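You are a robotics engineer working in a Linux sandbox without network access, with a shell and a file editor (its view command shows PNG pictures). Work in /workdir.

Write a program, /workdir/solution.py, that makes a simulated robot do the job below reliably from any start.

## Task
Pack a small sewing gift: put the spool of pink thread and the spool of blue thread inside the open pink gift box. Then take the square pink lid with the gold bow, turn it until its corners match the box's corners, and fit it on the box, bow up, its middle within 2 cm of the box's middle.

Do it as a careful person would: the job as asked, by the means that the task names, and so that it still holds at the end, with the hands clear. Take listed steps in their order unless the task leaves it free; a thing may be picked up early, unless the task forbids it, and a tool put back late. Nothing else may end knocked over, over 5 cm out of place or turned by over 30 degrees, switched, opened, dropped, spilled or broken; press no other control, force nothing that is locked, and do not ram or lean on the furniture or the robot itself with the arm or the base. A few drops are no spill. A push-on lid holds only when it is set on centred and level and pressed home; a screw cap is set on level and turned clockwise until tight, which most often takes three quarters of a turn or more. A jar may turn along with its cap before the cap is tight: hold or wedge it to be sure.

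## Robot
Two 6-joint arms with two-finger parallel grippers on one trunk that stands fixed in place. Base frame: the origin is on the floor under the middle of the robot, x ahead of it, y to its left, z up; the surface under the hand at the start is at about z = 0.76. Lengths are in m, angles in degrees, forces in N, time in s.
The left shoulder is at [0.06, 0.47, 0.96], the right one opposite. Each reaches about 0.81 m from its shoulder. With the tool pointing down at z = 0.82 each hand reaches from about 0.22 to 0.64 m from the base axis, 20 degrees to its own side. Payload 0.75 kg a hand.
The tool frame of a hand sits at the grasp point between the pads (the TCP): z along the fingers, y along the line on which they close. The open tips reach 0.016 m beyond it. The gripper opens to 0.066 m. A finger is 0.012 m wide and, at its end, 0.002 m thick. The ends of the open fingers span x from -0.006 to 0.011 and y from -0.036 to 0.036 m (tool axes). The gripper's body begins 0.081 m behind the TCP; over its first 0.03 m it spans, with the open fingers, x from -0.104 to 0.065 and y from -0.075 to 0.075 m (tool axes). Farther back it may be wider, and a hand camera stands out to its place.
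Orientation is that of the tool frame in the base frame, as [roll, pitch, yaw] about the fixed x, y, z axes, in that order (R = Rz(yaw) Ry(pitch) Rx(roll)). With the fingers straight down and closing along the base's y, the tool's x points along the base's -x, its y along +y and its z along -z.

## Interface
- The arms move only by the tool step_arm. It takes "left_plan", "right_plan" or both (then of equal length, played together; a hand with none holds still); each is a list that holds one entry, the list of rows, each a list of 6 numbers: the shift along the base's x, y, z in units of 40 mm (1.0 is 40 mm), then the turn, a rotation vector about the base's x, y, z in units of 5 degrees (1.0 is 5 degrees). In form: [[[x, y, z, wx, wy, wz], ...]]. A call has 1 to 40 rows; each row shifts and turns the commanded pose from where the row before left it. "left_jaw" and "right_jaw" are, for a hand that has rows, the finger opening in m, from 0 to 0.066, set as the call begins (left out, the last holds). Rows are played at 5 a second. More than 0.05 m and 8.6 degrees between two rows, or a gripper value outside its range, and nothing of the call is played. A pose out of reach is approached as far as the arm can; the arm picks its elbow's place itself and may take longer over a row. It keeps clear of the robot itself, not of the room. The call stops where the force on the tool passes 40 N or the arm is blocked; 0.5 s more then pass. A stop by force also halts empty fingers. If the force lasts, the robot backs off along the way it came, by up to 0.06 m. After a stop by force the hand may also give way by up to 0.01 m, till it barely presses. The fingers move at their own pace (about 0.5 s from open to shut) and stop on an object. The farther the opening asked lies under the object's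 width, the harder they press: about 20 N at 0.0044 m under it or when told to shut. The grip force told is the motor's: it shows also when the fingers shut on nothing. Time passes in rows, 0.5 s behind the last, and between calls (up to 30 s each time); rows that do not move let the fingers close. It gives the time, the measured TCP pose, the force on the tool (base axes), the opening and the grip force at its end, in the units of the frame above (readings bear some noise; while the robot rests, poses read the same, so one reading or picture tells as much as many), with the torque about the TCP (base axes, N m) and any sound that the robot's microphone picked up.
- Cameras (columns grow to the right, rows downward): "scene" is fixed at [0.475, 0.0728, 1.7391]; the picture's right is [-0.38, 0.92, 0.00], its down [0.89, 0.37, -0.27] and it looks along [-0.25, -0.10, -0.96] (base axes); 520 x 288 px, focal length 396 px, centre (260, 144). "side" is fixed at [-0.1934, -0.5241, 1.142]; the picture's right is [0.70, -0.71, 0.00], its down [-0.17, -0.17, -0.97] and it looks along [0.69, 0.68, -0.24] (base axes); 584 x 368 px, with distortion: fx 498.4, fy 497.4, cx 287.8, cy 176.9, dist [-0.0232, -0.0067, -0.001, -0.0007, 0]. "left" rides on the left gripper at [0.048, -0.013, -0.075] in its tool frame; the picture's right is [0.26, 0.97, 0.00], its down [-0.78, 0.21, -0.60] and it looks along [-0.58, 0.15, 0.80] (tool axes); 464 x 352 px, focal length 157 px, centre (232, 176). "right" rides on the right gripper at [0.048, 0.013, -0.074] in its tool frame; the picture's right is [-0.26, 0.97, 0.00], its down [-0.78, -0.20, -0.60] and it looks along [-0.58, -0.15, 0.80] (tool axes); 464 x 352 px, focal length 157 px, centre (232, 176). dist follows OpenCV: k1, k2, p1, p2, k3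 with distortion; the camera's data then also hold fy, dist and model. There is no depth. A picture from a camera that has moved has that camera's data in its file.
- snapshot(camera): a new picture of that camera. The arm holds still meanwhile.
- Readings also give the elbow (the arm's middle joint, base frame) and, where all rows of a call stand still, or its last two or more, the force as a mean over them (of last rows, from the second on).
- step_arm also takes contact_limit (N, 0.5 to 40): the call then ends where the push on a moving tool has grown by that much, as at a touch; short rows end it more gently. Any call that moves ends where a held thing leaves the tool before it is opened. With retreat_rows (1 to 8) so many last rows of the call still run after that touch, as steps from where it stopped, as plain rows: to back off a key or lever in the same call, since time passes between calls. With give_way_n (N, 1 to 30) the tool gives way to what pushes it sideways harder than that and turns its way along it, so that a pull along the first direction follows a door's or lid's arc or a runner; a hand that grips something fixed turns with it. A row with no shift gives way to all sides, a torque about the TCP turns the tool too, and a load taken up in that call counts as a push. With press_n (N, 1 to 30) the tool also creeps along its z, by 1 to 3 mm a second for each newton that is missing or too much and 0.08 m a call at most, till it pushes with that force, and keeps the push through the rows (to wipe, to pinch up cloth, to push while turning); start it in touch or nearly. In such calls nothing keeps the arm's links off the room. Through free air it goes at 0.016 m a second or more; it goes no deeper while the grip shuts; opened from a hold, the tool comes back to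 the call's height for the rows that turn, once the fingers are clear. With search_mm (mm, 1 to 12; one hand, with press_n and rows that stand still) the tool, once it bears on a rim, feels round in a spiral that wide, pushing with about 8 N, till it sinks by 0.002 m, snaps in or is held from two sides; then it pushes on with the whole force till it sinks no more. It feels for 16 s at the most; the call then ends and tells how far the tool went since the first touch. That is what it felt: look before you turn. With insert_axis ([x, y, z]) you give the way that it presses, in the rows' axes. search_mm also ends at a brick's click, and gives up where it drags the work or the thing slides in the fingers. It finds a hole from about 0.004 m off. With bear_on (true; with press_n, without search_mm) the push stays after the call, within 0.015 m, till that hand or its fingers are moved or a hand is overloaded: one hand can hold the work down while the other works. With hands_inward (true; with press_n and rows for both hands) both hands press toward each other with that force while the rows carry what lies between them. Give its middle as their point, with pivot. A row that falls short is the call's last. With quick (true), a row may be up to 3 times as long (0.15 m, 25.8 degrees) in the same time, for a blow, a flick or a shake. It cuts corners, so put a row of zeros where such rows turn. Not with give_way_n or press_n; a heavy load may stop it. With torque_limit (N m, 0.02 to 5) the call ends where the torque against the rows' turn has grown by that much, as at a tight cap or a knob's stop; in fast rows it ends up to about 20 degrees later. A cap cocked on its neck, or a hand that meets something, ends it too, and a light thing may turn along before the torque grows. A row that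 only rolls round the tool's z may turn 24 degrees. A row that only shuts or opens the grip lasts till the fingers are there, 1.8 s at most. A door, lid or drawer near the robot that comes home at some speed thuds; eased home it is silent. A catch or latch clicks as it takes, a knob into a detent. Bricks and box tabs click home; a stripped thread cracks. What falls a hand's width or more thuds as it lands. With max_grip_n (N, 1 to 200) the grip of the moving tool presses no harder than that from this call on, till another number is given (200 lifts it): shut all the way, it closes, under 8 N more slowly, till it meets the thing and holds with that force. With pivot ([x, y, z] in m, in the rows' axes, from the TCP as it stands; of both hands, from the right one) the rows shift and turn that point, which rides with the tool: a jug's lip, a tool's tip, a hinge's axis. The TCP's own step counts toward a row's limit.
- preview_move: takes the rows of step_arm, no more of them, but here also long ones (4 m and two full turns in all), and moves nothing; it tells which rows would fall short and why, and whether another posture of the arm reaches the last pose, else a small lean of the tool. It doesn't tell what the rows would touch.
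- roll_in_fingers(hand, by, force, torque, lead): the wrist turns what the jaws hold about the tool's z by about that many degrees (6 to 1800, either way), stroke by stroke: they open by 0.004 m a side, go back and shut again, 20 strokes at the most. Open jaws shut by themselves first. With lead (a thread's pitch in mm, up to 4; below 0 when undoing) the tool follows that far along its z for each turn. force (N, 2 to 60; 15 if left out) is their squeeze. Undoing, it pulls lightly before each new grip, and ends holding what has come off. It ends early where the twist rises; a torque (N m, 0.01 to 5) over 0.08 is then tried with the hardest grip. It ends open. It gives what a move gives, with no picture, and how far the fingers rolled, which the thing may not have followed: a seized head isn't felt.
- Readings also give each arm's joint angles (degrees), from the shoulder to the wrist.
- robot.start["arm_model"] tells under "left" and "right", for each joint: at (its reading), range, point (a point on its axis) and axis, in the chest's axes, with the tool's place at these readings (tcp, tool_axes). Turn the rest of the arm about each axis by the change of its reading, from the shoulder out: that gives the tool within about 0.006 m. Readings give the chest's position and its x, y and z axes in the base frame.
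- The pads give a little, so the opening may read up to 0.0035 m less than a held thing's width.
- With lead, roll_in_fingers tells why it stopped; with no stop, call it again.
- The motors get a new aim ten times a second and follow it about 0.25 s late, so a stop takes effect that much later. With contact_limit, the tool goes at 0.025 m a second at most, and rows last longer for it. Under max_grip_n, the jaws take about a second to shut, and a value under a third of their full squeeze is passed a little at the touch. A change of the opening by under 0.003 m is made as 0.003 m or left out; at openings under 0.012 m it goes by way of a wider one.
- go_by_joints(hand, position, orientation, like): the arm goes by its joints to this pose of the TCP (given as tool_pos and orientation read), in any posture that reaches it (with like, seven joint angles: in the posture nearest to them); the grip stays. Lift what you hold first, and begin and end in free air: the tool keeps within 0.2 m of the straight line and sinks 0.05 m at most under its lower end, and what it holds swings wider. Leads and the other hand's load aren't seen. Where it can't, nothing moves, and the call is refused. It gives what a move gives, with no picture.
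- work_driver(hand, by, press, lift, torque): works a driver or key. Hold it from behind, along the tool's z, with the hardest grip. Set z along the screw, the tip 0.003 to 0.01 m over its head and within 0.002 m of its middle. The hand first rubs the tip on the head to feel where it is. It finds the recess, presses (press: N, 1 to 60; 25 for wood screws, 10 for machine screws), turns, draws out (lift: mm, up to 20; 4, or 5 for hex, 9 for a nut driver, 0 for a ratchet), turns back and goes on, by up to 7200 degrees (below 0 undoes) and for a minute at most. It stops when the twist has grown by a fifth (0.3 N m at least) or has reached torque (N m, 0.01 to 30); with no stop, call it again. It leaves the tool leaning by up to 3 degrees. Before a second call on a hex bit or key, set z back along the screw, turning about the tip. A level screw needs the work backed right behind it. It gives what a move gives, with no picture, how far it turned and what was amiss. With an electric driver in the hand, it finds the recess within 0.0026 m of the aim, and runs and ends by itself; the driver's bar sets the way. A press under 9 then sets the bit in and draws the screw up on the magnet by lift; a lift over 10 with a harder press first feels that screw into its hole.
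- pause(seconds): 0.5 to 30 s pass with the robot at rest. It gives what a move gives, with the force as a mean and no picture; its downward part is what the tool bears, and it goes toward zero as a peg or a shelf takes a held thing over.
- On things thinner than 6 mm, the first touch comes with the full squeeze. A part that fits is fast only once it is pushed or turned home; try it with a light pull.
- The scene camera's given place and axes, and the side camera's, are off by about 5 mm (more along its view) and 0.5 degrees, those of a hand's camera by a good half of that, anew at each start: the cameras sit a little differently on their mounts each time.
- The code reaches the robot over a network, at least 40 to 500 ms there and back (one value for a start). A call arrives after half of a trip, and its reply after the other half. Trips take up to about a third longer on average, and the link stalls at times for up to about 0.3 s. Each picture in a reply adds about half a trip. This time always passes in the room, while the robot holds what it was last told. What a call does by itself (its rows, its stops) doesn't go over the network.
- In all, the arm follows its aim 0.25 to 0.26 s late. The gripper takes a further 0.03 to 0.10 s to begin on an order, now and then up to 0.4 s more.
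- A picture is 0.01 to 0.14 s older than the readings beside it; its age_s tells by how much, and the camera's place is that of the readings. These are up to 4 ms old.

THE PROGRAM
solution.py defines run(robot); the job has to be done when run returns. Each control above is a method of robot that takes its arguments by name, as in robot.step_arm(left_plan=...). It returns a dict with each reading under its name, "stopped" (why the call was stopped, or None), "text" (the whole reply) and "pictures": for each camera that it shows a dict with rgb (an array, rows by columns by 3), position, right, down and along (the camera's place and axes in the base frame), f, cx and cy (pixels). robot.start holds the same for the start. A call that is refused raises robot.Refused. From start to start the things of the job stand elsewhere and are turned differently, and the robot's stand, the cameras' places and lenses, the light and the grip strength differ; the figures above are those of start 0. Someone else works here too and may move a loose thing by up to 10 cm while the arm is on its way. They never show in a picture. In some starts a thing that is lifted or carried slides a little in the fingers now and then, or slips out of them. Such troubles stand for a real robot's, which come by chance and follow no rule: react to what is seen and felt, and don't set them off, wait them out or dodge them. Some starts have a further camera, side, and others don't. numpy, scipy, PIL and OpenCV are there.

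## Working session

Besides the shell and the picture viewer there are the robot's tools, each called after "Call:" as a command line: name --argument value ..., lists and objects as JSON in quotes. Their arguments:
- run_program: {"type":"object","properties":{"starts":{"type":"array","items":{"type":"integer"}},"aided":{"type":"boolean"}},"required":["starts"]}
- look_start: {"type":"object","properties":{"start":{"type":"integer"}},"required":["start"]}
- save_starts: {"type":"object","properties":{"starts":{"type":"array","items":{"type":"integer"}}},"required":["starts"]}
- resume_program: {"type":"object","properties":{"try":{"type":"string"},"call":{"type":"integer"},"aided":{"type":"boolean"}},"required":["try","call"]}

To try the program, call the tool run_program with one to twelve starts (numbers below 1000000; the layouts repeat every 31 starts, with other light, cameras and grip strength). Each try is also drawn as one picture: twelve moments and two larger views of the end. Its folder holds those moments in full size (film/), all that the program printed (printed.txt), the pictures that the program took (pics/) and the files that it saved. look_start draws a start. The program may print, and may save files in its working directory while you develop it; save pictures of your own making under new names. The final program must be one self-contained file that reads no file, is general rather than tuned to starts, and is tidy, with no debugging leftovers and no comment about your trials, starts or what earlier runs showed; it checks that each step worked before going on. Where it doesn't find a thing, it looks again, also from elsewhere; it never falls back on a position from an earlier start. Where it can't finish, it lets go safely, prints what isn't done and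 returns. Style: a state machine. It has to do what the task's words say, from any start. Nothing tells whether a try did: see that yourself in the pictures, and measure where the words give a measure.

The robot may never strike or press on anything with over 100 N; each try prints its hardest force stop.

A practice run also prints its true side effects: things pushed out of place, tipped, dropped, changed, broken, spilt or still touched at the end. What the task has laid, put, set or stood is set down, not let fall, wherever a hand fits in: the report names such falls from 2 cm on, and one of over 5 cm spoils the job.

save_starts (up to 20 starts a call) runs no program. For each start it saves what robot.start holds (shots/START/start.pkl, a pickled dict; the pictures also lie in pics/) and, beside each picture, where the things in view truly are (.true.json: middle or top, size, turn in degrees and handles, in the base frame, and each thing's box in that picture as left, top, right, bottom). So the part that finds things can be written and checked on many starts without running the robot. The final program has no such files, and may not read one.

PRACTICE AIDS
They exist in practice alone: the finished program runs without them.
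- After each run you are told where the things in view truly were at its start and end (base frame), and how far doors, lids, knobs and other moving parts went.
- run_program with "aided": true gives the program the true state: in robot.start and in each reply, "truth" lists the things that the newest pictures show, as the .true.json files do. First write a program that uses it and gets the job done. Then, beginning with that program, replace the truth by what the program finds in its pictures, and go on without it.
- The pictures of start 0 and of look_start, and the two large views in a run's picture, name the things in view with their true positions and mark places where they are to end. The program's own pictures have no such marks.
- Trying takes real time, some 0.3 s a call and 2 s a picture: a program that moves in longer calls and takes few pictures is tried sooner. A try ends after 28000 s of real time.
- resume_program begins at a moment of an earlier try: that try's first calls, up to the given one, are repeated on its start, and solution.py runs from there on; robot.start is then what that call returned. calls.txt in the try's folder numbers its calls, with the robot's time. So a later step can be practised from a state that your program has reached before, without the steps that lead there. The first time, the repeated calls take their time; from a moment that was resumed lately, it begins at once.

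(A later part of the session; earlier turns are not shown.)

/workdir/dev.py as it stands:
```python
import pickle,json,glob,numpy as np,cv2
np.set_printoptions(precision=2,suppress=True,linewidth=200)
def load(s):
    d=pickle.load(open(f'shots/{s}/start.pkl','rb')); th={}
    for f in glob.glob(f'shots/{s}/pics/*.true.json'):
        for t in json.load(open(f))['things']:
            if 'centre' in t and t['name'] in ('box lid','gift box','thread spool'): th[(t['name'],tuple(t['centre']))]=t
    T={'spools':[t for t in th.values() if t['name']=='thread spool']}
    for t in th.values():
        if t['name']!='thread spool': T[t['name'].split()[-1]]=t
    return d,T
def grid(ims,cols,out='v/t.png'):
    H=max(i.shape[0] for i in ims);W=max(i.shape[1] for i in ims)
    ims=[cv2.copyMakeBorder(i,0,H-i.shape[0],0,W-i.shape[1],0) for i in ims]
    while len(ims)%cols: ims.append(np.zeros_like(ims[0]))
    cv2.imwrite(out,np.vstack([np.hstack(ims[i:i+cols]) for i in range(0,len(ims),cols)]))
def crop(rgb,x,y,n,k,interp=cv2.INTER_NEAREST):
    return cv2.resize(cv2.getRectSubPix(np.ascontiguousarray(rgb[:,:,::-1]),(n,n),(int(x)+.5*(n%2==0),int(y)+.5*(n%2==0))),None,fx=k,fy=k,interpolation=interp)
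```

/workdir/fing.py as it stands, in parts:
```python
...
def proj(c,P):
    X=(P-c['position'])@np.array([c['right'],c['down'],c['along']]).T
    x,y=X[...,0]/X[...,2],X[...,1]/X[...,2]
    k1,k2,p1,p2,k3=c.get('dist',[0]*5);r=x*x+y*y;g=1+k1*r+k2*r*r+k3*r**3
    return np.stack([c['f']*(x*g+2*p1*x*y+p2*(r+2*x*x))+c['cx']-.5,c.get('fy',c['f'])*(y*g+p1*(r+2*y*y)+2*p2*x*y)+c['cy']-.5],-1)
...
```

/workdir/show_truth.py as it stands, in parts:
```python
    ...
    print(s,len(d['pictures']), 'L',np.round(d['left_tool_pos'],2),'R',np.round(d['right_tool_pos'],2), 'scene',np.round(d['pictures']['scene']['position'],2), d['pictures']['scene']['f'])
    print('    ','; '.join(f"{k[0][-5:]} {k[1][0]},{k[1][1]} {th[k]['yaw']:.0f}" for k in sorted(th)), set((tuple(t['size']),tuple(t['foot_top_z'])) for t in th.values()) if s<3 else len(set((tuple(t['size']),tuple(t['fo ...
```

View /workdir/v/t.png

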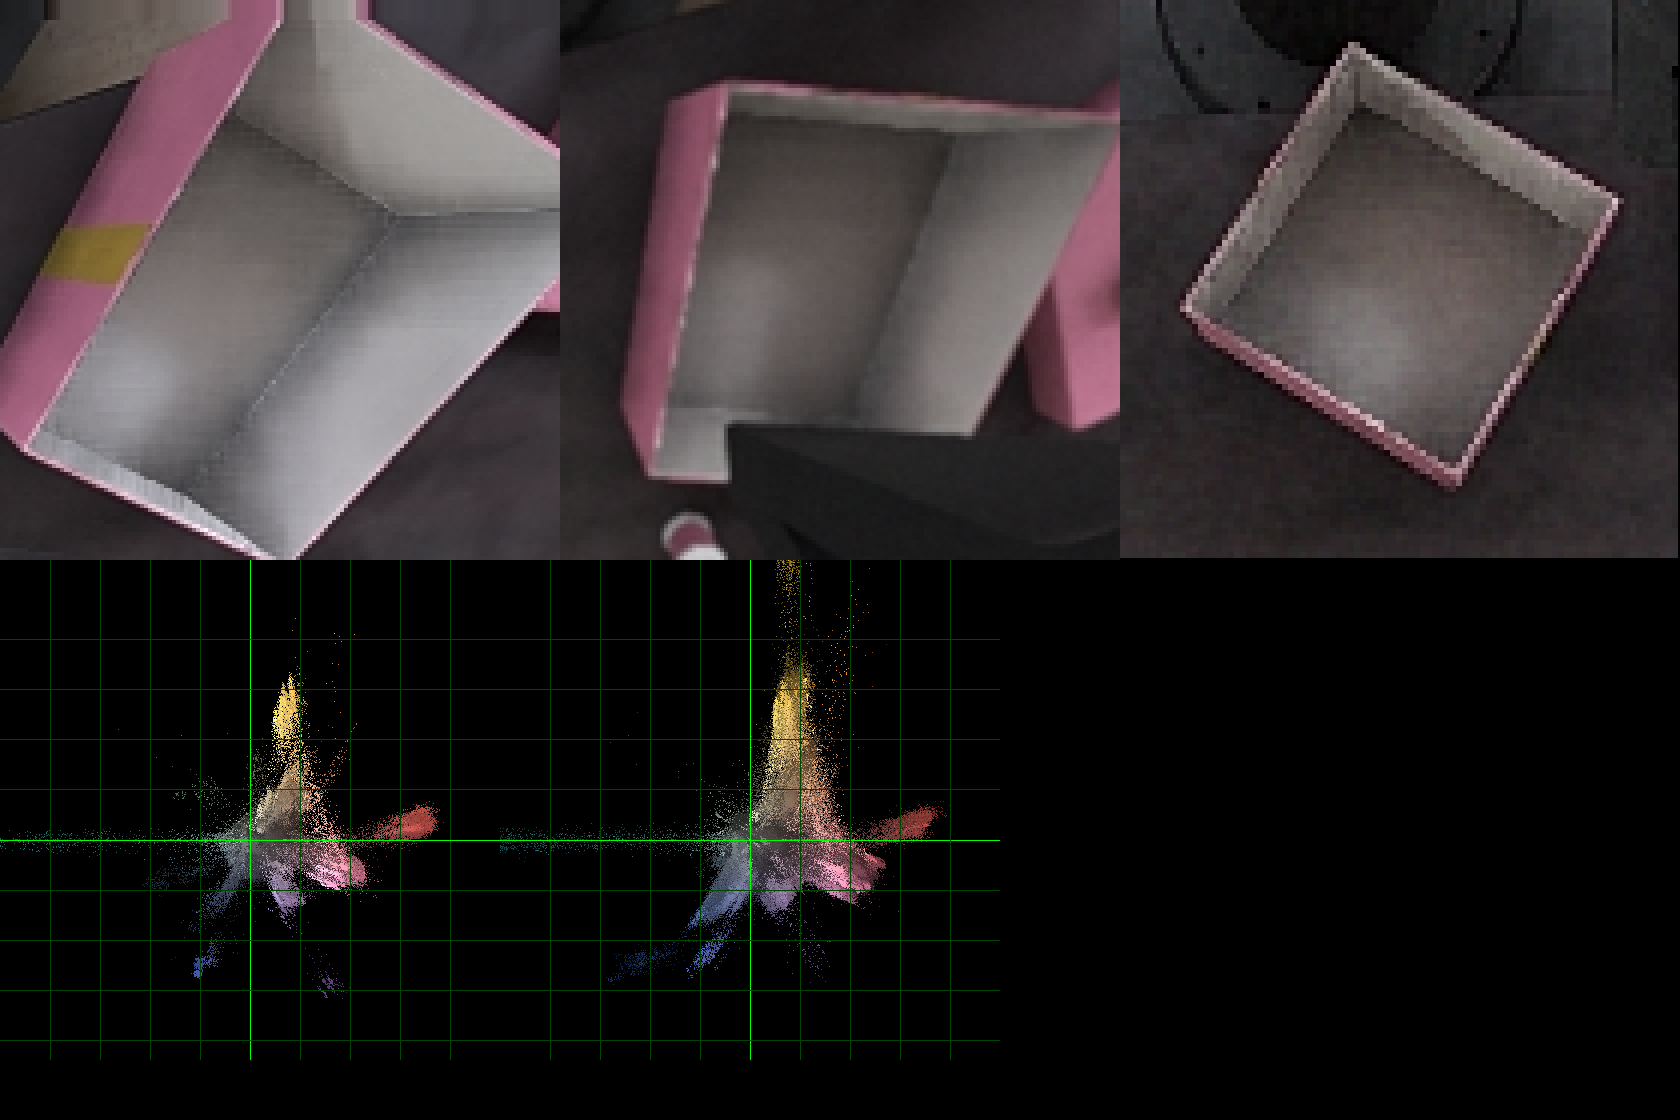

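```bash
mkdir -p /workdir/src; cd /workdir; cat > src/a_head.py <<'E'
"""Pack the pink and the blue spool into the gift box and fit the lid on it."""
import math

import cv2
import numpy as np
from scipy.spatial.transform import Rotation

# Sizes of the things, in metres.
TABLE_Z = 0.760
BOX_HALF, BOX_HEIGHT, BOX_WALL, BOX_FLOOR = 0.0650, 0.097, 0.0025, 0.004
LID_HALF, LID_HEIGHT, LID_ROUND, RIBBON_HALF = 0.0693, 0.030, 0.003, 0.009
KNOT_TOP = 0.052
SPOOL_RADIUS, SPOOL_HEIGHT = 0.014, 0.043
RIM_Z = TABLE_Z + BOX_HEIGHT
WORK_AREA = ((0.17, 0.58), (-0.50, 0.58))
UP = np.array([0.0, 0.0, 1.0])


# ---------------------------------------------------------------- geometry

def unit(v):
    v = np.asarray(v, float)
    return v / np.maximum(np.linalg.norm(v, axis=-1, keepdims=True), 1e-12)


def turn(rotvec):
    return Rotation.from_rotvec(rotvec).as_matrix()


def rotvec_of(rot):
    return Rotation.from_matrix(rot).as_rotvec()


def turn_z(angle):
    return turn([0.0, 0.0, angle])


def frame(position, rot=None):
    pose = np.eye(4)
    pose[:3, 3] = position
    if rot is not None:
        pose[:3, :3] = rot
    return pose


def inverse(pose):
    return frame(-pose[:3, :3].T @ pose[:3, 3], pose[:3, :3].T)


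def apply(pose, points):
    return np.asarray(points) @ pose[:3, :3].T + pose[:3, 3]


def shifted(pose, by):
    return frame(pose[:3, 3] + by, pose[:3, :3])


def difference(goal, pose):
    """Shift and rotation vector, in base axes, that lead from pose to goal."""
    return np.r_[goal[:3, 3] - pose[:3, 3], rotvec_of(goal[:3, :3] @ pose[:3, :3].T)]


def advanced(pose, step):
    return frame(pose[:3, 3] + step[:3], turn(step[3:]) @ pose[:3, :3])


def yaw_of(pose):
    return math.atan2(pose[1, 0] - pose[0, 1], pose[0, 0] + pose[1, 1])


def tilt_of(pose):
    return math.acos(min(1.0, max(-1.0, pose[2, 2])))


def wrap(angle, period=2 * math.pi):
    return (angle + period / 2) % period - period / 2


def ramp(x, low, high):
    return np.clip((x - low) / (high - low), 0.0, 1.0)

E
cat > src/b_view.py <<'E'

# ---------------------------------------------------------------- pictures

class View:
    """A picture, its camera model and its colour classes."""

    def __init__(self, picture):
        axes = np.array([picture[k] for k in ("right", "down", "along")], float).T
        self.pose = frame(picture["position"], Rotation.from_matrix(axes).as_matrix())
        self.focal = np.array([picture["f"], picture.get("fy") or picture["f"]], float)
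        self.centre = np.array([picture["cx"], picture["cy"]], float) - 0.5
        dist = picture.get("dist")
        self.dist = np.zeros(5) if dist is None else np.array(dist, float)
        self.rgb = np.asarray(picture["rgb"], np.float32)[:, :, :3].copy()
        self.free = np.ones(self.rgb.shape[:2], np.float32)
        soft = cv2.GaussianBlur(self.rgb, (0, 0), 0.6) + 6
        red, blue = np.log(soft[..., 0] / soft[..., 1]), np.log(soft[..., 2] / soft[..., 1])
        grey = (np.abs(red) < 0.16) & (np.abs(blue) < 0.16) & (soft[..., 1] > 30)
        if grey.any():
            red, blue = red - np.median(red[grey]) + 0.02, blue - np.median(blue[grey]) - 0.02
        lit = ramp(soft[..., 0], 35, 55)
        self.pink = (ramp(red, 0.13, 0.27) * ramp(blue, -0.14, -0.02) * ramp(red - blue, 0.0, 0.08)
                     * ramp(-red, -0.9, -0.75) * lit).astype(np.float32)
        self.gold = (ramp(-blue, 0.36, 0.54) * ramp(red, -0.02, 0.06) * lit).astype(np.float32)
        self.blue = (ramp(blue - red, 0.25, 0.55) * ramp(soft[..., 2], 25, 45)).astype(np.float32)
        between = ramp(red, 0.13, 0.25) * ramp(cv2.dilate(self.pink, None) + cv2.dilate(self.gold, None), 1.0, 1.6)
        self.wrapping = np.maximum(np.maximum(self.pink, self.gold), between).astype(np.float32)
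        self.light = np.log(soft[..., 0])
        self.white = np.log(soft.min(axis=2))

    @property
    def eye(self):
        return self.pose[:3, 3]

    def project(self, points):
        local = (np.asarray(points) - self.eye) @ self.pose[:3, :3]
        xy = local[..., :2] / np.maximum(local[..., 2:], 1e-4)
        if self.dist.any():
            k1, k2, p1, p2, k3 = self.dist
            x, y = xy[..., 0], xy[..., 1]
            rr = np.minimum(x * x + y * y, 2.0)
            gain = 1 + rr * (k1 + rr * (k2 + rr * k3))
            xy = np.stack([x * gain + 2 * p1 * x * y + p2 * (rr + 2 * x * x),
                           y * gain + p1 * (rr + 2 * y * y) + 2 * p2 * x * y], -1)
        return np.clip(xy * self.focal + self.centre, -9999, 9999)

    def sample(self, image, pixels):
        """Bilinear values of an image at pixels (any shape by 2); zero outside."""
        shape = pixels.shape[:-1]
        grid = pixels.reshape(-1, shape[-1], 2).astype(np.float32)
        return cv2.remap(image, grid, None, cv2.INTER_LINEAR).reshape(shape + image.shape[2:])

    def hide(self, points, margin):
        """Leave out what the convex hull of these points covers."""
        ahead = (points - self.eye) @ self.pose[:3, 2] > 0.004
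        if ahead.sum() > 2:
            hull = cv2.convexHull(self.project(points[ahead]).round().astype(np.int32))
            cv2.fillConvexPoly(self.free, hull, 0.0)
            cv2.polylines(self.free, [hull], True, 0.0, 2 * margin)


class Plan:
    """A view laid flat on a level plane, for sliding templates over it."""

    def __init__(self, view, area, z, cell, margin=0.13):
        self.view, self.cell, self.pad = view, cell, int(margin / cell)
        self.xs, self.ys = (np.arange(low, high + 1e-9, cell) for low, high in area)
        gx, gy = (axis[0] + cell * np.arange(-self.pad, len(axis) + self.pad) for axis in (self.xs, self.ys))
        points = np.stack(np.meshgrid(gx, gy, [z], indexing="ij"), -1)[:, :, 0]
        self.pixels = view.project(points)

    def layer(self, image):
        return self.view.sample(image, self.pixels)

    def at(self, layer, offset):
        i, j = np.round(np.asarray(offset[:2]) / self.cell).astype(int) + self.pad
        return layer[i:i + len(self.xs), j:j + len(self.ys)]

    def best(self, score_at, yaws):
        """Score and table pose of the best place and turn."""
        scores = np.array([score_at(turn_z(yaw)) for yaw in yaws])
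        k, i, j = np.unravel_index(scores.argmax(), scores.shape)
        return float(scores.max()), frame([self.xs[i], self.ys[j], TABLE_Z], turn_z(yaws[k]))


SIDES = [turn_z(k * math.pi / 2) for k in range(4)]


def search_box(view, area):
    """Best match of the open box's rim: pale within, pink or darker without."""
    plan = Plan(view, area, RIM_Z, 0.003)
    wrapping, light, free = (plan.layer(m) for m in (view.wrapping, view.light, view.free))
    line = cv2.dilate(wrapping, np.ones((3, 3)))

    def score_at(rot):
        total = 0.0
        for side in SIDES:
            for along in np.linspace(-0.05, 0.05, 6):
                inner, rim, outer = (rot @ side @ [BOX_HALF + d, along, 0] for d in (-0.009, 0.0, 0.006))
                filled = plan.at(wrapping, inner)
                step = np.clip((plan.at(light, inner) - plan.at(light, outer)) / 0.4, -0.3, 1)
                edge = (1 - filled) * np.maximum(plan.at(wrapping, outer), step) - filled
                total = total + edge * (0.6 + 0.4 * plan.at(line, rim)) * plan.at(free, inner) * plan.at(free, outer)
        return total / 24

    return plan.best(score_at, np.radians(np.arange(0, 90, 4.5)))


def search_lid(view, area, base_z=TABLE_Z):
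    """Best match of the lid: a pink square with the ribbon along its y axis."""
    plan = Plan(view, area, base_z + LID_HEIGHT, 0.003)
    free = plan.layer(view.free)
    wrapping = plan.layer(view.wrapping * 2 - 1) * free
    pink = plan.layer(view.pink * 2 - 1) * free
    gold = cv2.dilate(plan.layer(view.gold), np.ones((3, 3))) * free
    sight = np.r_[np.mean(area, axis=1), base_z + LID_HEIGHT] - view.eye
    foot = sight * LID_HEIGHT / max(-sight[2], 0.05)

    def score_at(rot):
        total = 0.0
        for side in SIDES:
            normal = (rot @ side)[:, 0]
            skirt = min(0.03, max(0.0, -foot @ normal))
            for along in np.linspace(-0.055, 0.055, 6):
                total = total + plan.at(wrapping, rot @ side @ [LID_HALF - 0.007, along, 0])
                total = total - 0.7 * plan.at(wrapping, rot @ side @ [LID_HALF + 0.008 + skirt, along, 0])
            total = total + 2 * plan.at(pink, rot @ side @ [0.035, 0.035, 0])
        for along in (-0.062, -0.052, -0.042, 0.042, 0.052, 0.062):
            total = total + 1.5 * plan.at(gold, rot @ [0, along, 0])
        return total / 58

    score, pose = plan.best(score_at, np.radians(np.arange(0, 180, 4.5)))
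    pose[2, 3] = base_z
    return score, pose


# ---------------------------------------------------------------- edge fitting

OUTLINE, FAR_RIM, NEAR_RIM, RIBBON = range(4)


def block_edges(eye, half, height, radius, is_open):
    """Visible edges of a square block as (start, end, outward, kind, rounding), in its own frame."""
    facing = [side[:, 0] @ eye > half for side in SIDES]
    core, reach = half - radius, half - 0.006
    edges = []
    for k, side in enumerate(SIDES):
        def add(start, end, outward, kind, rounding):
            edges.append((side @ start, side @ end, side @ outward, kind, rounding))
        if facing[k]:
            add([half, -reach, 0], [half, reach, 0], [1, 0, -1], OUTLINE, 0.0)
            if is_open:
                inner = half - BOX_WALL
                add([inner, -reach, height], [inner, reach, height], [-1, 0, 1], NEAR_RIM, 0.0)
        else:
            add([core, -reach, height - radius], [core, reach, height - radius], [1, 0, 1],
                FAR_RIM if is_open else OUTLINE, radius)
        if facing[k] != facing[(k + 1) % 4]:
            add([core, core, 0.003], [core, core, height - 0.004], [1, 1, 0], OUTLINE, radius)
    return edges


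def box_edges(eye):
    return block_edges(eye, BOX_HALF, BOX_HEIGHT, 0.0, True)


def lid_edges(eye):
    edges = block_edges(eye, LID_HALF, LID_HEIGHT, LID_ROUND, False)
    for x in (-RIBBON_HALF, RIBBON_HALF):
        outward = np.array([x, 0, 0])
        for sign in (-1, 1):
            y = sign * LID_HALF
            edges.append((np.array([x, sign * 0.026, LID_HEIGHT]), np.array([x, y * 0.94, LID_HEIGHT]),
                          outward, RIBBON, 0.0))
            if sign * eye[1] > LID_HALF + 0.04:
                edges.append((np.array([x, y, 0.003]), np.array([x, y, LID_HEIGHT - 0.004]), outward, RIBBON, 0.0))
    return edges


def edge_points(view, pose, edges_of):
    """Points about three pixels apart on the visible edges, with their picture normals and kinds."""
    eye = apply(inverse(pose), view.eye)
    points, sideways, lengthways, kinds = [], [], [], []
    for start, end, outward, kind, rounding in edges_of(eye):
        span = np.linalg.norm(np.diff(view.project(apply(pose, [start, end])), axis=0))
        line = np.linspace(start, end, int(np.clip(span / 3, 2, 40)))
        across = unit(np.cross(line - eye, end - start))
        across *= np.where(across @ outward < 0, -1.0, 1.0)[:, None]
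        points.append(line + rounding * across)
        sideways.append(across)
        lengthways.append(np.tile(unit(end - start), (len(line), 1)))
        kinds.append(np.full(len(line), kind))
    points = np.vstack(points)
    pixels, beside, onward = (view.project(apply(pose, points + 1e-4 * d))
                              for d in (0.0, np.vstack(sideways), np.vstack(lengthways)))
    normals = unit(onward - pixels)[:, ::-1] * [1, -1]
    normals *= np.sign(np.sum(normals * (beside - pixels), axis=1))[:, None]
    return points, pixels, normals, np.concatenate(kinds)


def find_edges(view, pixels, normals, kinds, reach):
    """Offset along each normal to the edge of the right kind, its weight, and whether it is in sight."""
    steps = np.arange(-reach - 2.5, reach + 2.51, 0.5)
    track = pixels[:, None] + steps[None, :, None] * normals[:, None]
    tangents = (normals[:, ::-1] * [1, -1])[:, None]
    rgb = sum(view.sample(view.rgb, track + d * tangents) for d in (-1, 0, 1)) / 3
    wrapping, pink, gold, light, free = (view.sample(m, track) for m in
                                         (view.wrapping, view.pink, view.gold, view.light, view.free))
    inner, outer = slice(0, -10), slice(10, None)
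    change = rgb[:, 3:-7] - rgb[:, 7:-3]
    kind = kinds[:, None]
    strength = np.select([kind == NEAR_RIM, kind == RIBBON, kind == FAR_RIM],
                         [change[..., 0] - change[..., 1], change[..., 1] - change[..., 2], change[..., 0]],
                         np.linalg.norm(change, axis=2)).clip(0)
    leaves = (np.maximum(wrapping[:, inner], wrapping[:, 2:-8]) * (1 - wrapping[:, outer]))
    gate = np.select([kind == RIBBON, kind == FAR_RIM],
                     [gold[:, inner] * pink[:, outer],
                      ramp(light[:, inner] - light[:, outer], 0.1, 0.4) * (1 - wrapping[:, outer])], leaves)
    clear = (free[:, inner] > 0.99) & (free[:, outer] > 0.99)
    offsets = steps[5:-5]
    peak = np.zeros_like(clear)
    peak[:, 1:-1] = (strength[:, 1:-1] >= strength[:, :-2]) & (strength[:, 1:-1] > strength[:, 2:])
    merit = gate * clear * peak * np.sqrt(strength) * np.exp(-0.5 * (offsets / (0.8 * reach)) ** 2)
    rows, best = np.arange(len(pixels)), merit.argmax(axis=1).clip(1, len(offsets) - 2)
    before, top, after = (strength[rows, best + d] for d in (-1, 0, 1))
    fine = np.clip(0.25 * (after - before) / np.maximum(2 * top - before - after, 1e-3), -0.25, 0.25)
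    weight = ramp(gate[rows, best], 0.25, 0.7) * ramp(top, 4, 16) * (merit[rows, best] > 0)
    return offsets[best] + fine, weight, clear[:, len(offsets) // 2]


class Fit:
    """A fitted pose; support is the share of the edge points in sight that lie on an edge."""

    def __init__(self, pose, support, count, spread):
        self.pose, self.support, self.count, self.spread = pose, support, count, spread


def fit_pose(view, guess, edges_of, shift_sigma, turn_sigma, reaches=(8, 5, 3, 2, 2)):
    """Refine a pose on the edges of a view; the sigmas tell how firmly the guess holds, axis by axis."""
    stiffness = np.diag(1 / np.r_[np.broadcast_to(shift_sigma, 3), np.radians(np.broadcast_to(turn_sigma, 3))] ** 2)
    pose = guess
    for reach in reaches:
        points, pixels, normals, kinds = edge_points(view, pose, edges_of)
        offset, weight, in_sight = find_edges(view, pixels, normals, kinds, reach)
        found = pixels + offset[:, None] * normals
        for scale in (reach / 2, reach / 3, reach / 4, reach / 4):
            world = apply(pose, points)
            pixels = view.project(world)
            miss = np.sum((found - pixels) * normals, axis=1)
            slope = np.stack([np.sum((view.project(world + 1e-5 * axis) - pixels) * normals, axis=1) / 1e-5
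                              for axis in np.eye(3)], axis=1)
            jacobian = np.hstack([slope, np.cross(world - pose[:3, 3], slope)])
            trust = weight / (1 + (miss / scale) ** 2) ** 2 / max(scale, 0.5) ** 2
            information = jacobian.T @ (jacobian * trust[:, None]) + stiffness
            pose = advanced(pose, np.linalg.solve(information, jacobian.T @ (trust * miss)
                                                  + stiffness @ difference(guess, pose)))
    good = (weight > 0.3) & (np.abs(miss) < 0.8)
    spread = np.sqrt(np.diag(np.linalg.inv(information)))
    return Fit(pose, good.sum() / max(1, in_sight.sum()), int(good.sum()), spread)


def fit_on_table(view, guess, edges_of):
    return fit_pose(view, guess, edges_of, [0.03, 0.03, 0.0003], [0.1, 0.1, 15], (4, 3, 2, 2))

E
cat >> dev.py <<'E'
def lib(*names):
    ns={}
    exec(compile(''.join(open(f).read() for f in sorted(glob.glob('src/*.py')) if not names or f[4] in names),'lib','exec'),ns)
    import types; return types.SimpleNamespace(**ns,ns=ns)
def tpose(S,t): return S.frame([t['centre'][0],t['centre'][1],t['foot_top_z'][0]],S.turn_z(np.radians(t['yaw'])))
def draw(S,view,items,k=2):
    im=cv2.resize((view.rgb*(0.6+0.4*view.free[...,None])).astype('u1')[:,:,::-1],None,fx=k,fy=k,interpolation=cv2.INTER_CUBIC)
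    for pose,ed in items:
        pts,px,nm,kd=S.edge_points(view,pose,ed); off,w,ins=S.find_edges(view,px,nm,kd,2)
        for p,o,ww in zip(px,off,w): cv2.circle(im,tuple(((p+.5)*k-.5).round().astype(int)),1,(0,255,0) if ww>.3 and abs(o)<.8 else (0,0,255),-1)
    return im
E
cat > t1.py <<'E'
from dev import *
import time
S=lib('a','b')
for s in range(40):
    d,T=load(s); v=S.View(d['pictures']['scene']); out=f'{s:2d}'; t0=time.time()
    for name,se,ed,per in (('box',S.search_box,S.box_edges,90),('lid',S.search_lid,S.lid_edges,180)):
        sc,p=se(v,S.WORK_AREA); f=S.fit_on_table(v,p,ed); t=tpose(S,T[name])
        out+=f" | {name} {sc:.2f} sup {f.support:.2f} n{f.count:3d} err {((f.pose-t)[:2,3]*1000).round(0)} {np.degrees(S.wrap(S.yaw_of(f.pose)-S.yaw_of(t),np.radians(per))):.1f}"
    print(out,f'{time.time()-t0:.1f}s')
E
python3 t1.py
```

```text
 0 | box 0.89 sup 0.40 n 36 err [3. 5.] 0.3 | lid 0.78 sup 0.81 n 79 err [ 2. 11.] -0.1 0.8s
 1 | box 0.86 sup 0.94 n 63 err [5. 1.] 0.3 | lid 0.80 sup 0.97 n 56 err [5. 4.] 0.6 0.6s
 2 | box 0.94 sup 0.60 n 52 err [-0. -8.] 0.8 | lid 0.92 sup 0.95 n 92 err [-0. -5.] -0.1 0.5s
 3 | box 0.92 sup 0.95 n 81 err [-5.  5.] 0.2 | lid 0.98 sup 0.85 n 66 err [-5.  4.] 0.4 0.4s
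 4 | box 0.92 sup 0.93 n 85 err [-3.  8.] 0.1 | lid 0.94 sup 0.99 n 79 err [-4.  7.] -0.7 0.6s
 5 | box 0.70 sup 0.66 n 49 err [-8.  4.] -1.1 | lid 0.35 sup 0.48 n 32 err [-6.  6.] -0.9 0.6s
 6 | box 0.87 sup 0.84 n 57 err [6. 2.] -1.1 | lid 0.83 sup 0.87 n 58 err [6. 6.] -0.4 0.4s
 7 | box 0.67 sup 0.48 n 30 err [11. -3.] -1.3 | lid 0.65 sup 0.46 n 30 err [ 10. -14.] -0.0 0.4s
 8 | box 0.57 sup 0.55 n 36 err [ 4. -5.] 0.3 | lid 0.84 sup 0.97 n 63 err [ 1. -6.] -0.0 0.4s
 9 | box 0.88 sup 0.83 n 78 err [-5.  2.] -0.3 | lid 0.81 sup 0.75 n 62 err [-8.  5.] -0.5 0.4s
10 | box 0.91 sup 0.97 n 96 err [-2.  3.] -0.3 | lid 0.87 sup 0.96 n 79 err [-1.  3.] -0.2 0.4s
11 | box 0.92 sup 0.99 n 85 err [-4.  5.] 0.1 | lid 0.18 sup 0.10 n  9 err [ 9. -4.] -67.3 0.4s
12 | box 0.88 sup 0.99 n 77 err [-11.  -0.] 0.3 | lid 0.88 sup 0.80 n 67 err [-12.  -2.] -0.2 0.4s
13 | box 0.87 sup 0.80 n 65 err [ 8. -8.] 0.2 | lid 0.91 sup 0.96 n 85 err [ 8. -6.] 0.5 0.5s
14 | box 0.79 sup 0.83 n 57 err [-5. -3.] -0.6 | lid 0.76 sup 0.94 n 60 err [-5. -3.] 0.1 0.4s
15 | box 0.81 sup 0.51 n 40 err [ -1. -11.] 0.0 | lid 0.83 sup 0.86 n 71 err [ -1. -11.] 0.0 0.4s
16 | box 0.90 sup 0.64 n 58 err [ 1. -5.] -0.8 | lid 0.87 sup 0.93 n 85 err [ 5. -1.] -0.2 0.4s
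17 | box 0.72 sup 0.75 n 36 err [-12.   4.] 0.1 | lid 0.67 sup 0.85 n 47 err [-9.  7.] -0.3 0.4s
18 | box 0.86 sup 0.97 n 61 err [-4.  3.] 0.6 | lid 0.86 sup 0.70 n 46 err [-6.  5.] -0.1 0.4s
19 | box 0.71 sup 0.56 n 40 err [-5. 10.] -0.5 | lid 0.90 sup 0.99 n 71 err [-4. 10.] -0.2 0.4s
20 | box 0.47 sup 0.43 n 27 err [ 8. -2.] -0.6 | lid 0.89 sup 1.00 n 64 err [10. -0.] -0.6 0.4s
21 | box 0.93 sup 0.98 n 98 err [-10.  -8.] -0.4 | lid 0.64 sup 0.66 n 59 err [-10. -10.] 0.2 0.4s
22 | box 0.90 sup 1.00 n 87 err [5. 7.] 0.5 | lid 0.60 sup 0.62 n 53 err [3. 6.] 0.2 0.4s
23 | box 0.92 sup 0.80 n 75 err [1. 2.] 0.3 | lid 0.82 sup 0.84 n 68 err [1. 3.] -0.6 0.4s
24 | box 0.94 sup 0.94 n 85 err [ 8. -0.] 0.1 | lid 0.87 sup 0.96 n 77 err [9. 1.] -0.1 0.4s
25 | box 0.75 sup 0.47 n 29 err [ -2. -11.] -0.5 | lid 0.37 sup 0.46 n 33 err [-3. -7.] -0.0 0.4s
26 | box 0.72 sup 0.74 n 78 err [-10.   5.] 0.1 | lid 0.34 sup 0.41 n 39 err [-13.   4.] 0.6 0.4s
27 | box 0.90 sup 0.66 n 56 err [-15.  -3.] -0.0 | lid 0.90 sup 0.73 n 60 err [-13.   0.] 0.2 0.4s
28 | box 0.88 sup 0.68 n 50 err [12. -1.] -0.4 | lid 0.49 sup 0.52 n 34 err [14. -0.] -0.2 0.4s
29 | box 0.83 sup 0.98 n 83 err [ 6. -4.] -0.1 | lid 0.94 sup 0.78 n 76 err [ 5. -4.] -0.3 0.4s
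30 | box 0.85 sup 0.98 n 79 err [-5.  7.] -0.4 | lid 0.87 sup 0.99 n 83 err [-4.  7.] 0.4 0.4s
31 | box 0.92 sup 0.77 n 68 err [  4. -10.] 0.1 | lid 0.83 sup 0.83 n 77 err [  4. -10.] -0.3 0.4s
32 | box 0.85 sup 0.94 n 85 err [3. 6.] 0.7 | lid 0.90 sup 1.00 n 80 err [2. 5.] 0.7 0.4s
33 | box 0.91 sup 0.80 n 70 err [ 2. -1.] 0.8 | lid 0.96 sup 0.89 n 86 err [ 2. -2.] -0.2 0.4s
34 | box 0.81 sup 0.97 n 66 err [-4.  2.] 0.2 | lid 0.76 sup 0.78 n 53 err [-3. -1.] 0.1 0.3s
35 | box 0.88 sup 0.65 n 50 err [-2.  0.] 0.4 | lid 0.93 sup 1.00 n 80 err [-7.  3.] 0.1 0.4s
36 | box 0.74 sup 0.64 n 50 err [-10.  -2.] -0.2 | lid 0.88 sup 0.75 n 59 err [-8. -2.] 0.1 0.4s
37 | box 0.81 sup 0.62 n 36 err [-1. -5.] -0.2 | lid 0.35 sup 0.35 n 22 err [-2. -7.] -0.6 0.4s
38 | box 0.81 sup 0.72 n 53 err [ 6. -4.] -0.6 | lid 0.47 sup 0.42 n 28 err [  4. -11.] 0.5 0.4s
39 | box 0.70 sup 0.57 n 34 err [-5. -7.] -0.9 | lid 0.82 sup 0.93 n 57 err [-7. -5.] -0.4 0.4s
```

```bash
cd /workdir; cat > src/d_arm.py <<'E'

# ---------------------------------------------------------------- arms

JOINT_LOW = np.radians([-170, -85, 22, -165, 8, -165])
JOINT_HIGH = np.radians([170, 76, 160, 165, 120, 165])
SIDEWAYS = np.array([0.0, 1.0, 0.0])


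def tool_rotation(heading, lean=0.0, lean_heading=None):
    """Fingers down with the camera looking along heading, then leant to point towards lean_heading."""
    towards = heading if lean_heading is None else lean_heading
    return turn(turn_z(towards) @ SIDEWAYS * -lean) @ turn_z(heading) @ turn(SIDEWAYS * math.pi)


class Linkage:
    """Arm kinematics in the angles: waist, lean, elbow bend, forearm roll, wrist bend, tool roll."""

    def __init__(self, start, side):
        model = start["arm_model"][side]
        points = np.array(model["point"])
        self.shoulder = points[1] + start["chest position"]
        chain = [points[1], points[3], points[5], model["tcp"]]
        self.upper, self.fore, self.hand = np.linalg.norm(np.diff(chain, axis=0), axis=1)

    def forward(self, q):
        upper = turn_z(q[0]) @ turn(SIDEWAYS * q[1])
        fore = upper @ turn(SIDEWAYS * q[2])
        tool = fore @ Rotation.from_euler("ZYZ", q[3:]).as_matrix()
        return frame(self.shoulder + self.upper * upper[:, 2] + self.fore * fore[:, 2] + self.hand * tool[:, 2], tool)

    def solve(self, pose):
        """Joint angles for a tool pose; for one out of reach, those of the stretched arm."""
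        wrist = pose[:3, 3] - self.hand * pose[:3, 2] - self.shoulder
        span = min(np.linalg.norm(wrist), self.upper + self.fore - 1e-6)
        bend = math.acos(np.clip((span ** 2 - self.upper ** 2 - self.fore ** 2) / (2 * self.upper * self.fore), -1, 1))
        waist = math.atan2(wrist[1], wrist[0])
        lean = (math.atan2(math.hypot(wrist[0], wrist[1]), wrist[2])
                - math.atan2(self.fore * math.sin(bend), self.upper + self.fore * math.cos(bend)))
        m = (turn_z(waist) @ turn(SIDEWAYS * (lean + bend))).T @ pose[:3, :3]
        return np.array([waist, lean, bend, math.atan2(m[1, 2], m[0, 2]),
                         math.acos(np.clip(m[2, 2], -1, 1)), math.atan2(m[2, 1], -m[2, 0])])

    def reaches(self, pose):
        q = self.solve(pose)
        return bool(np.all(q > JOINT_LOW) and np.all(q < JOINT_HIGH))

    def dead_band(self, q):
        """Half the travel of each joint's command that friction swallows on reversing."""
        out = self.upper * math.sin(q[1]) + self.fore * math.sin(q[1] + q[2])
        return np.radians([0.15, 0.25 + 2.0 * max(out, 0.2), 0.38, 0.1, 0.15, 0.15])


class Arm:
    """One arm: its readings, its command, and moves that make up for joint friction."""

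    def __init__(self, robot, side):
        self.robot, self.side = robot, side
        self.links = Linkage(robot.start, side)
        self.read(robot.start)
        self.command = self.pose
        self.slack = np.zeros(6)
        self.stopped = None

    def read(self, reply):
        rot = Rotation.from_euler("xyz", reply[self.side + "_orientation"], degrees=True).as_matrix()
        self.pose = frame(reply[self.side + "_tool_pos"], rot)
        self.q = self.links.solve(self.pose)
        self.opening = reply[self.side + "_opening"]
        self.force = np.array(reply[self.side + "_force"])

    def play(self, commands, jaw=None, **options):
        """Send commanded poses as rows; true if all were played."""
        rows, last = [], self.command
        for pose in commands:
            step = difference(pose, last)
            parts = max(1, math.ceil(max(np.linalg.norm(step[:3]) / 0.045, np.linalg.norm(step[3:]) / 0.14)))
            rows += [[float(v) for v in np.r_[step[:3] / 0.04, np.degrees(step[3:]) / 5] / parts]] * parts
            last = pose
        if jaw is not None:
            options[self.side + "_jaw"] = float(jaw)
        for first in range(0, len(rows), 40):
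            reply = self.robot.step_arm(**{self.side + "_plan": [rows[first:first + 40]]}, **options)
            self.read(reply)
            self.stopped = reply["stopped"]
            if self.stopped:
                self.command, self.slack = self.pose, np.zeros(6)
                return False
        self.command = last
        return True

    def follow(self, joint_path, rest=1, **options):
        """Lead each joint through the path, taking up its dead band whenever it reverses."""
        bias = self.links.solve(self.command) - self.q - self.slack * self.links.dead_band(self.q)
        commands, last = [], self.q
        for q in joint_path:
            travel = q - last
            self.slack = self.slack + (np.sign(travel) - self.slack) * ramp(np.abs(travel), 0.0004, 0.002)
            aim = q + bias + self.slack * self.links.dead_band(q)
            aim[2] = max(aim[2], math.radians(12))
            commands.append(self.links.forward(aim))
            last = q
        return self.play(commands + commands[-1:] * rest, **options)

    def move(self, *goals, speed=0.18, **options):
        """Go through the goals in straight lines."""
        path, last = [], self.pose
        for goal in goals:
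            step = difference(goal, last)
            rows = max(1, math.ceil(5 * max(np.linalg.norm(step[:3]), 0.28 * np.linalg.norm(step[3:])) / speed))
            path += [self.links.solve(advanced(last, step * k / rows)) for k in range(1, rows + 1)]
            last = goal
        return self.follow(path, **options)

    def settle(self, goal, tolerance=0.0015, tries=6):
        """Correct until the reading agrees with the goal; true if it does."""
        target = self.links.solve(goal)
        for _ in range(tries):
            miss = difference(goal, self.pose)
            if np.linalg.norm(miss[:3]) < tolerance and np.linalg.norm(miss[3:]) < 8 * tolerance:
                return True
            if not self.follow([target]):
                return False
        return np.linalg.norm(difference(goal, self.pose)[:3]) < 2 * tolerance

    def grip(self, opening, **options):
        return self.play([self.command] * 4, jaw=opening, **options)

E
cat > exp.py <<'E'

import pickle
def run(robot):
    np.set_printoptions(precision=1,suppress=True,linewidth=200)
    A={h:Arm(robot,h) for h in('left','right')}
    T={t['name']:t for t in robot.start['truth'] if 'centre' in t}
    b=np.array(T['gift box']['centre']); l=np.array(T['box lid']['centre']); LOG=[]
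    def go(a,g,tag,snap=True,n=4):
        if not a.links.reaches(g): print(tag,'unreachable',np.degrees(a.links.solve(g))); return
        a.move(g); e=[difference(a.pose,g)]
        for i in range(n):
            if np.linalg.norm(e[-1][:3])<0.001: break
            a.follow([a.links.solve(g)]); e.append(difference(a.pose,g))
        print(tag,e[0][:3]*1000,np.degrees(e[0][3:]),np.array([np.linalg.norm(x[:3])*1000 for x in e]),np.degrees(e[-1][3:]),a.stopped)
        if snap: LOG.append((tag,a.side,a.pose,a.opening,robot.snapshot(camera=a.side)['pictures'][a.side]))
    L,R=A['left'],A['right']; r=math.radians
    go(L,frame([0.26,0.52,1.05],tool_rotation(0)),'park',False,0)
    go(R,frame([0.26,-0.52,1.05],tool_rotation(0)),'park',False,0)
    LOG.append(('scene','scene',None,None,robot.snapshot(camera='scene')['pictures']['scene']))
    for a,park in((R,[0.26,-0.52,1.05]),(L,[0.26,0.52,1.05])):
        d=b-a.links.shoulder; az=math.atan2(d[1],d[0]); u=unit([d[0],d[1],0])
        for back,z,dy,lean in [(0.2,1.0,0,20),(0.08,1.0,0,10),(0.08,1.0,60,10),(0.08,1.0,-60,10),(0.05,0.94,0,10)]:
            go(a,frame([*(b-back*u)[:2],z],tool_rotation(az+r(dy),r(lean),az)),f'box {a.side}')
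        for k in range(6):
            go(a,shifted(a.pose,np.random.RandomState(k).uniform(-.004,.004,3)),'  small',False,6)
        go(a,shifted(a.pose,[0,0,.05]),'up',False,0)
        if a is R:
            for hd,dist,z,lean in[(90,0.17,0.98,50),(75,0.17,0.96,55),(90,0.14,1.0,40)]:
                go(a,frame([b[0]-dist*math.cos(r(hd)),b[1]-dist*math.sin(r(hd)),z],tool_rotation(r(hd),r(lean))),'obs',True,0)
        else:
            d=l-a.links.shoulder; az=math.atan2(d[1],d[0])
            go(a,frame([l[0],l[1],1.0],tool_rotation(az)),'up',False,0)
            for z,dy in[(0.93,0),(0.93,70),(0.93,-70),(0.88,0)]: go(a,frame([l[0],l[1],z],tool_rotation(az+r(dy))),'lid')
            go(a,frame([l[0],l[1],1.0],tool_rotation(az)),'up',False,0)
        go(a,frame(park,tool_rotation(0)),'park',False,0)
    pickle.dump((T,LOG),open('log.pkl','wb'))
E
cat src/a_head.py src/d_arm.py exp.py > solution.py
```

```text
(no output)
```

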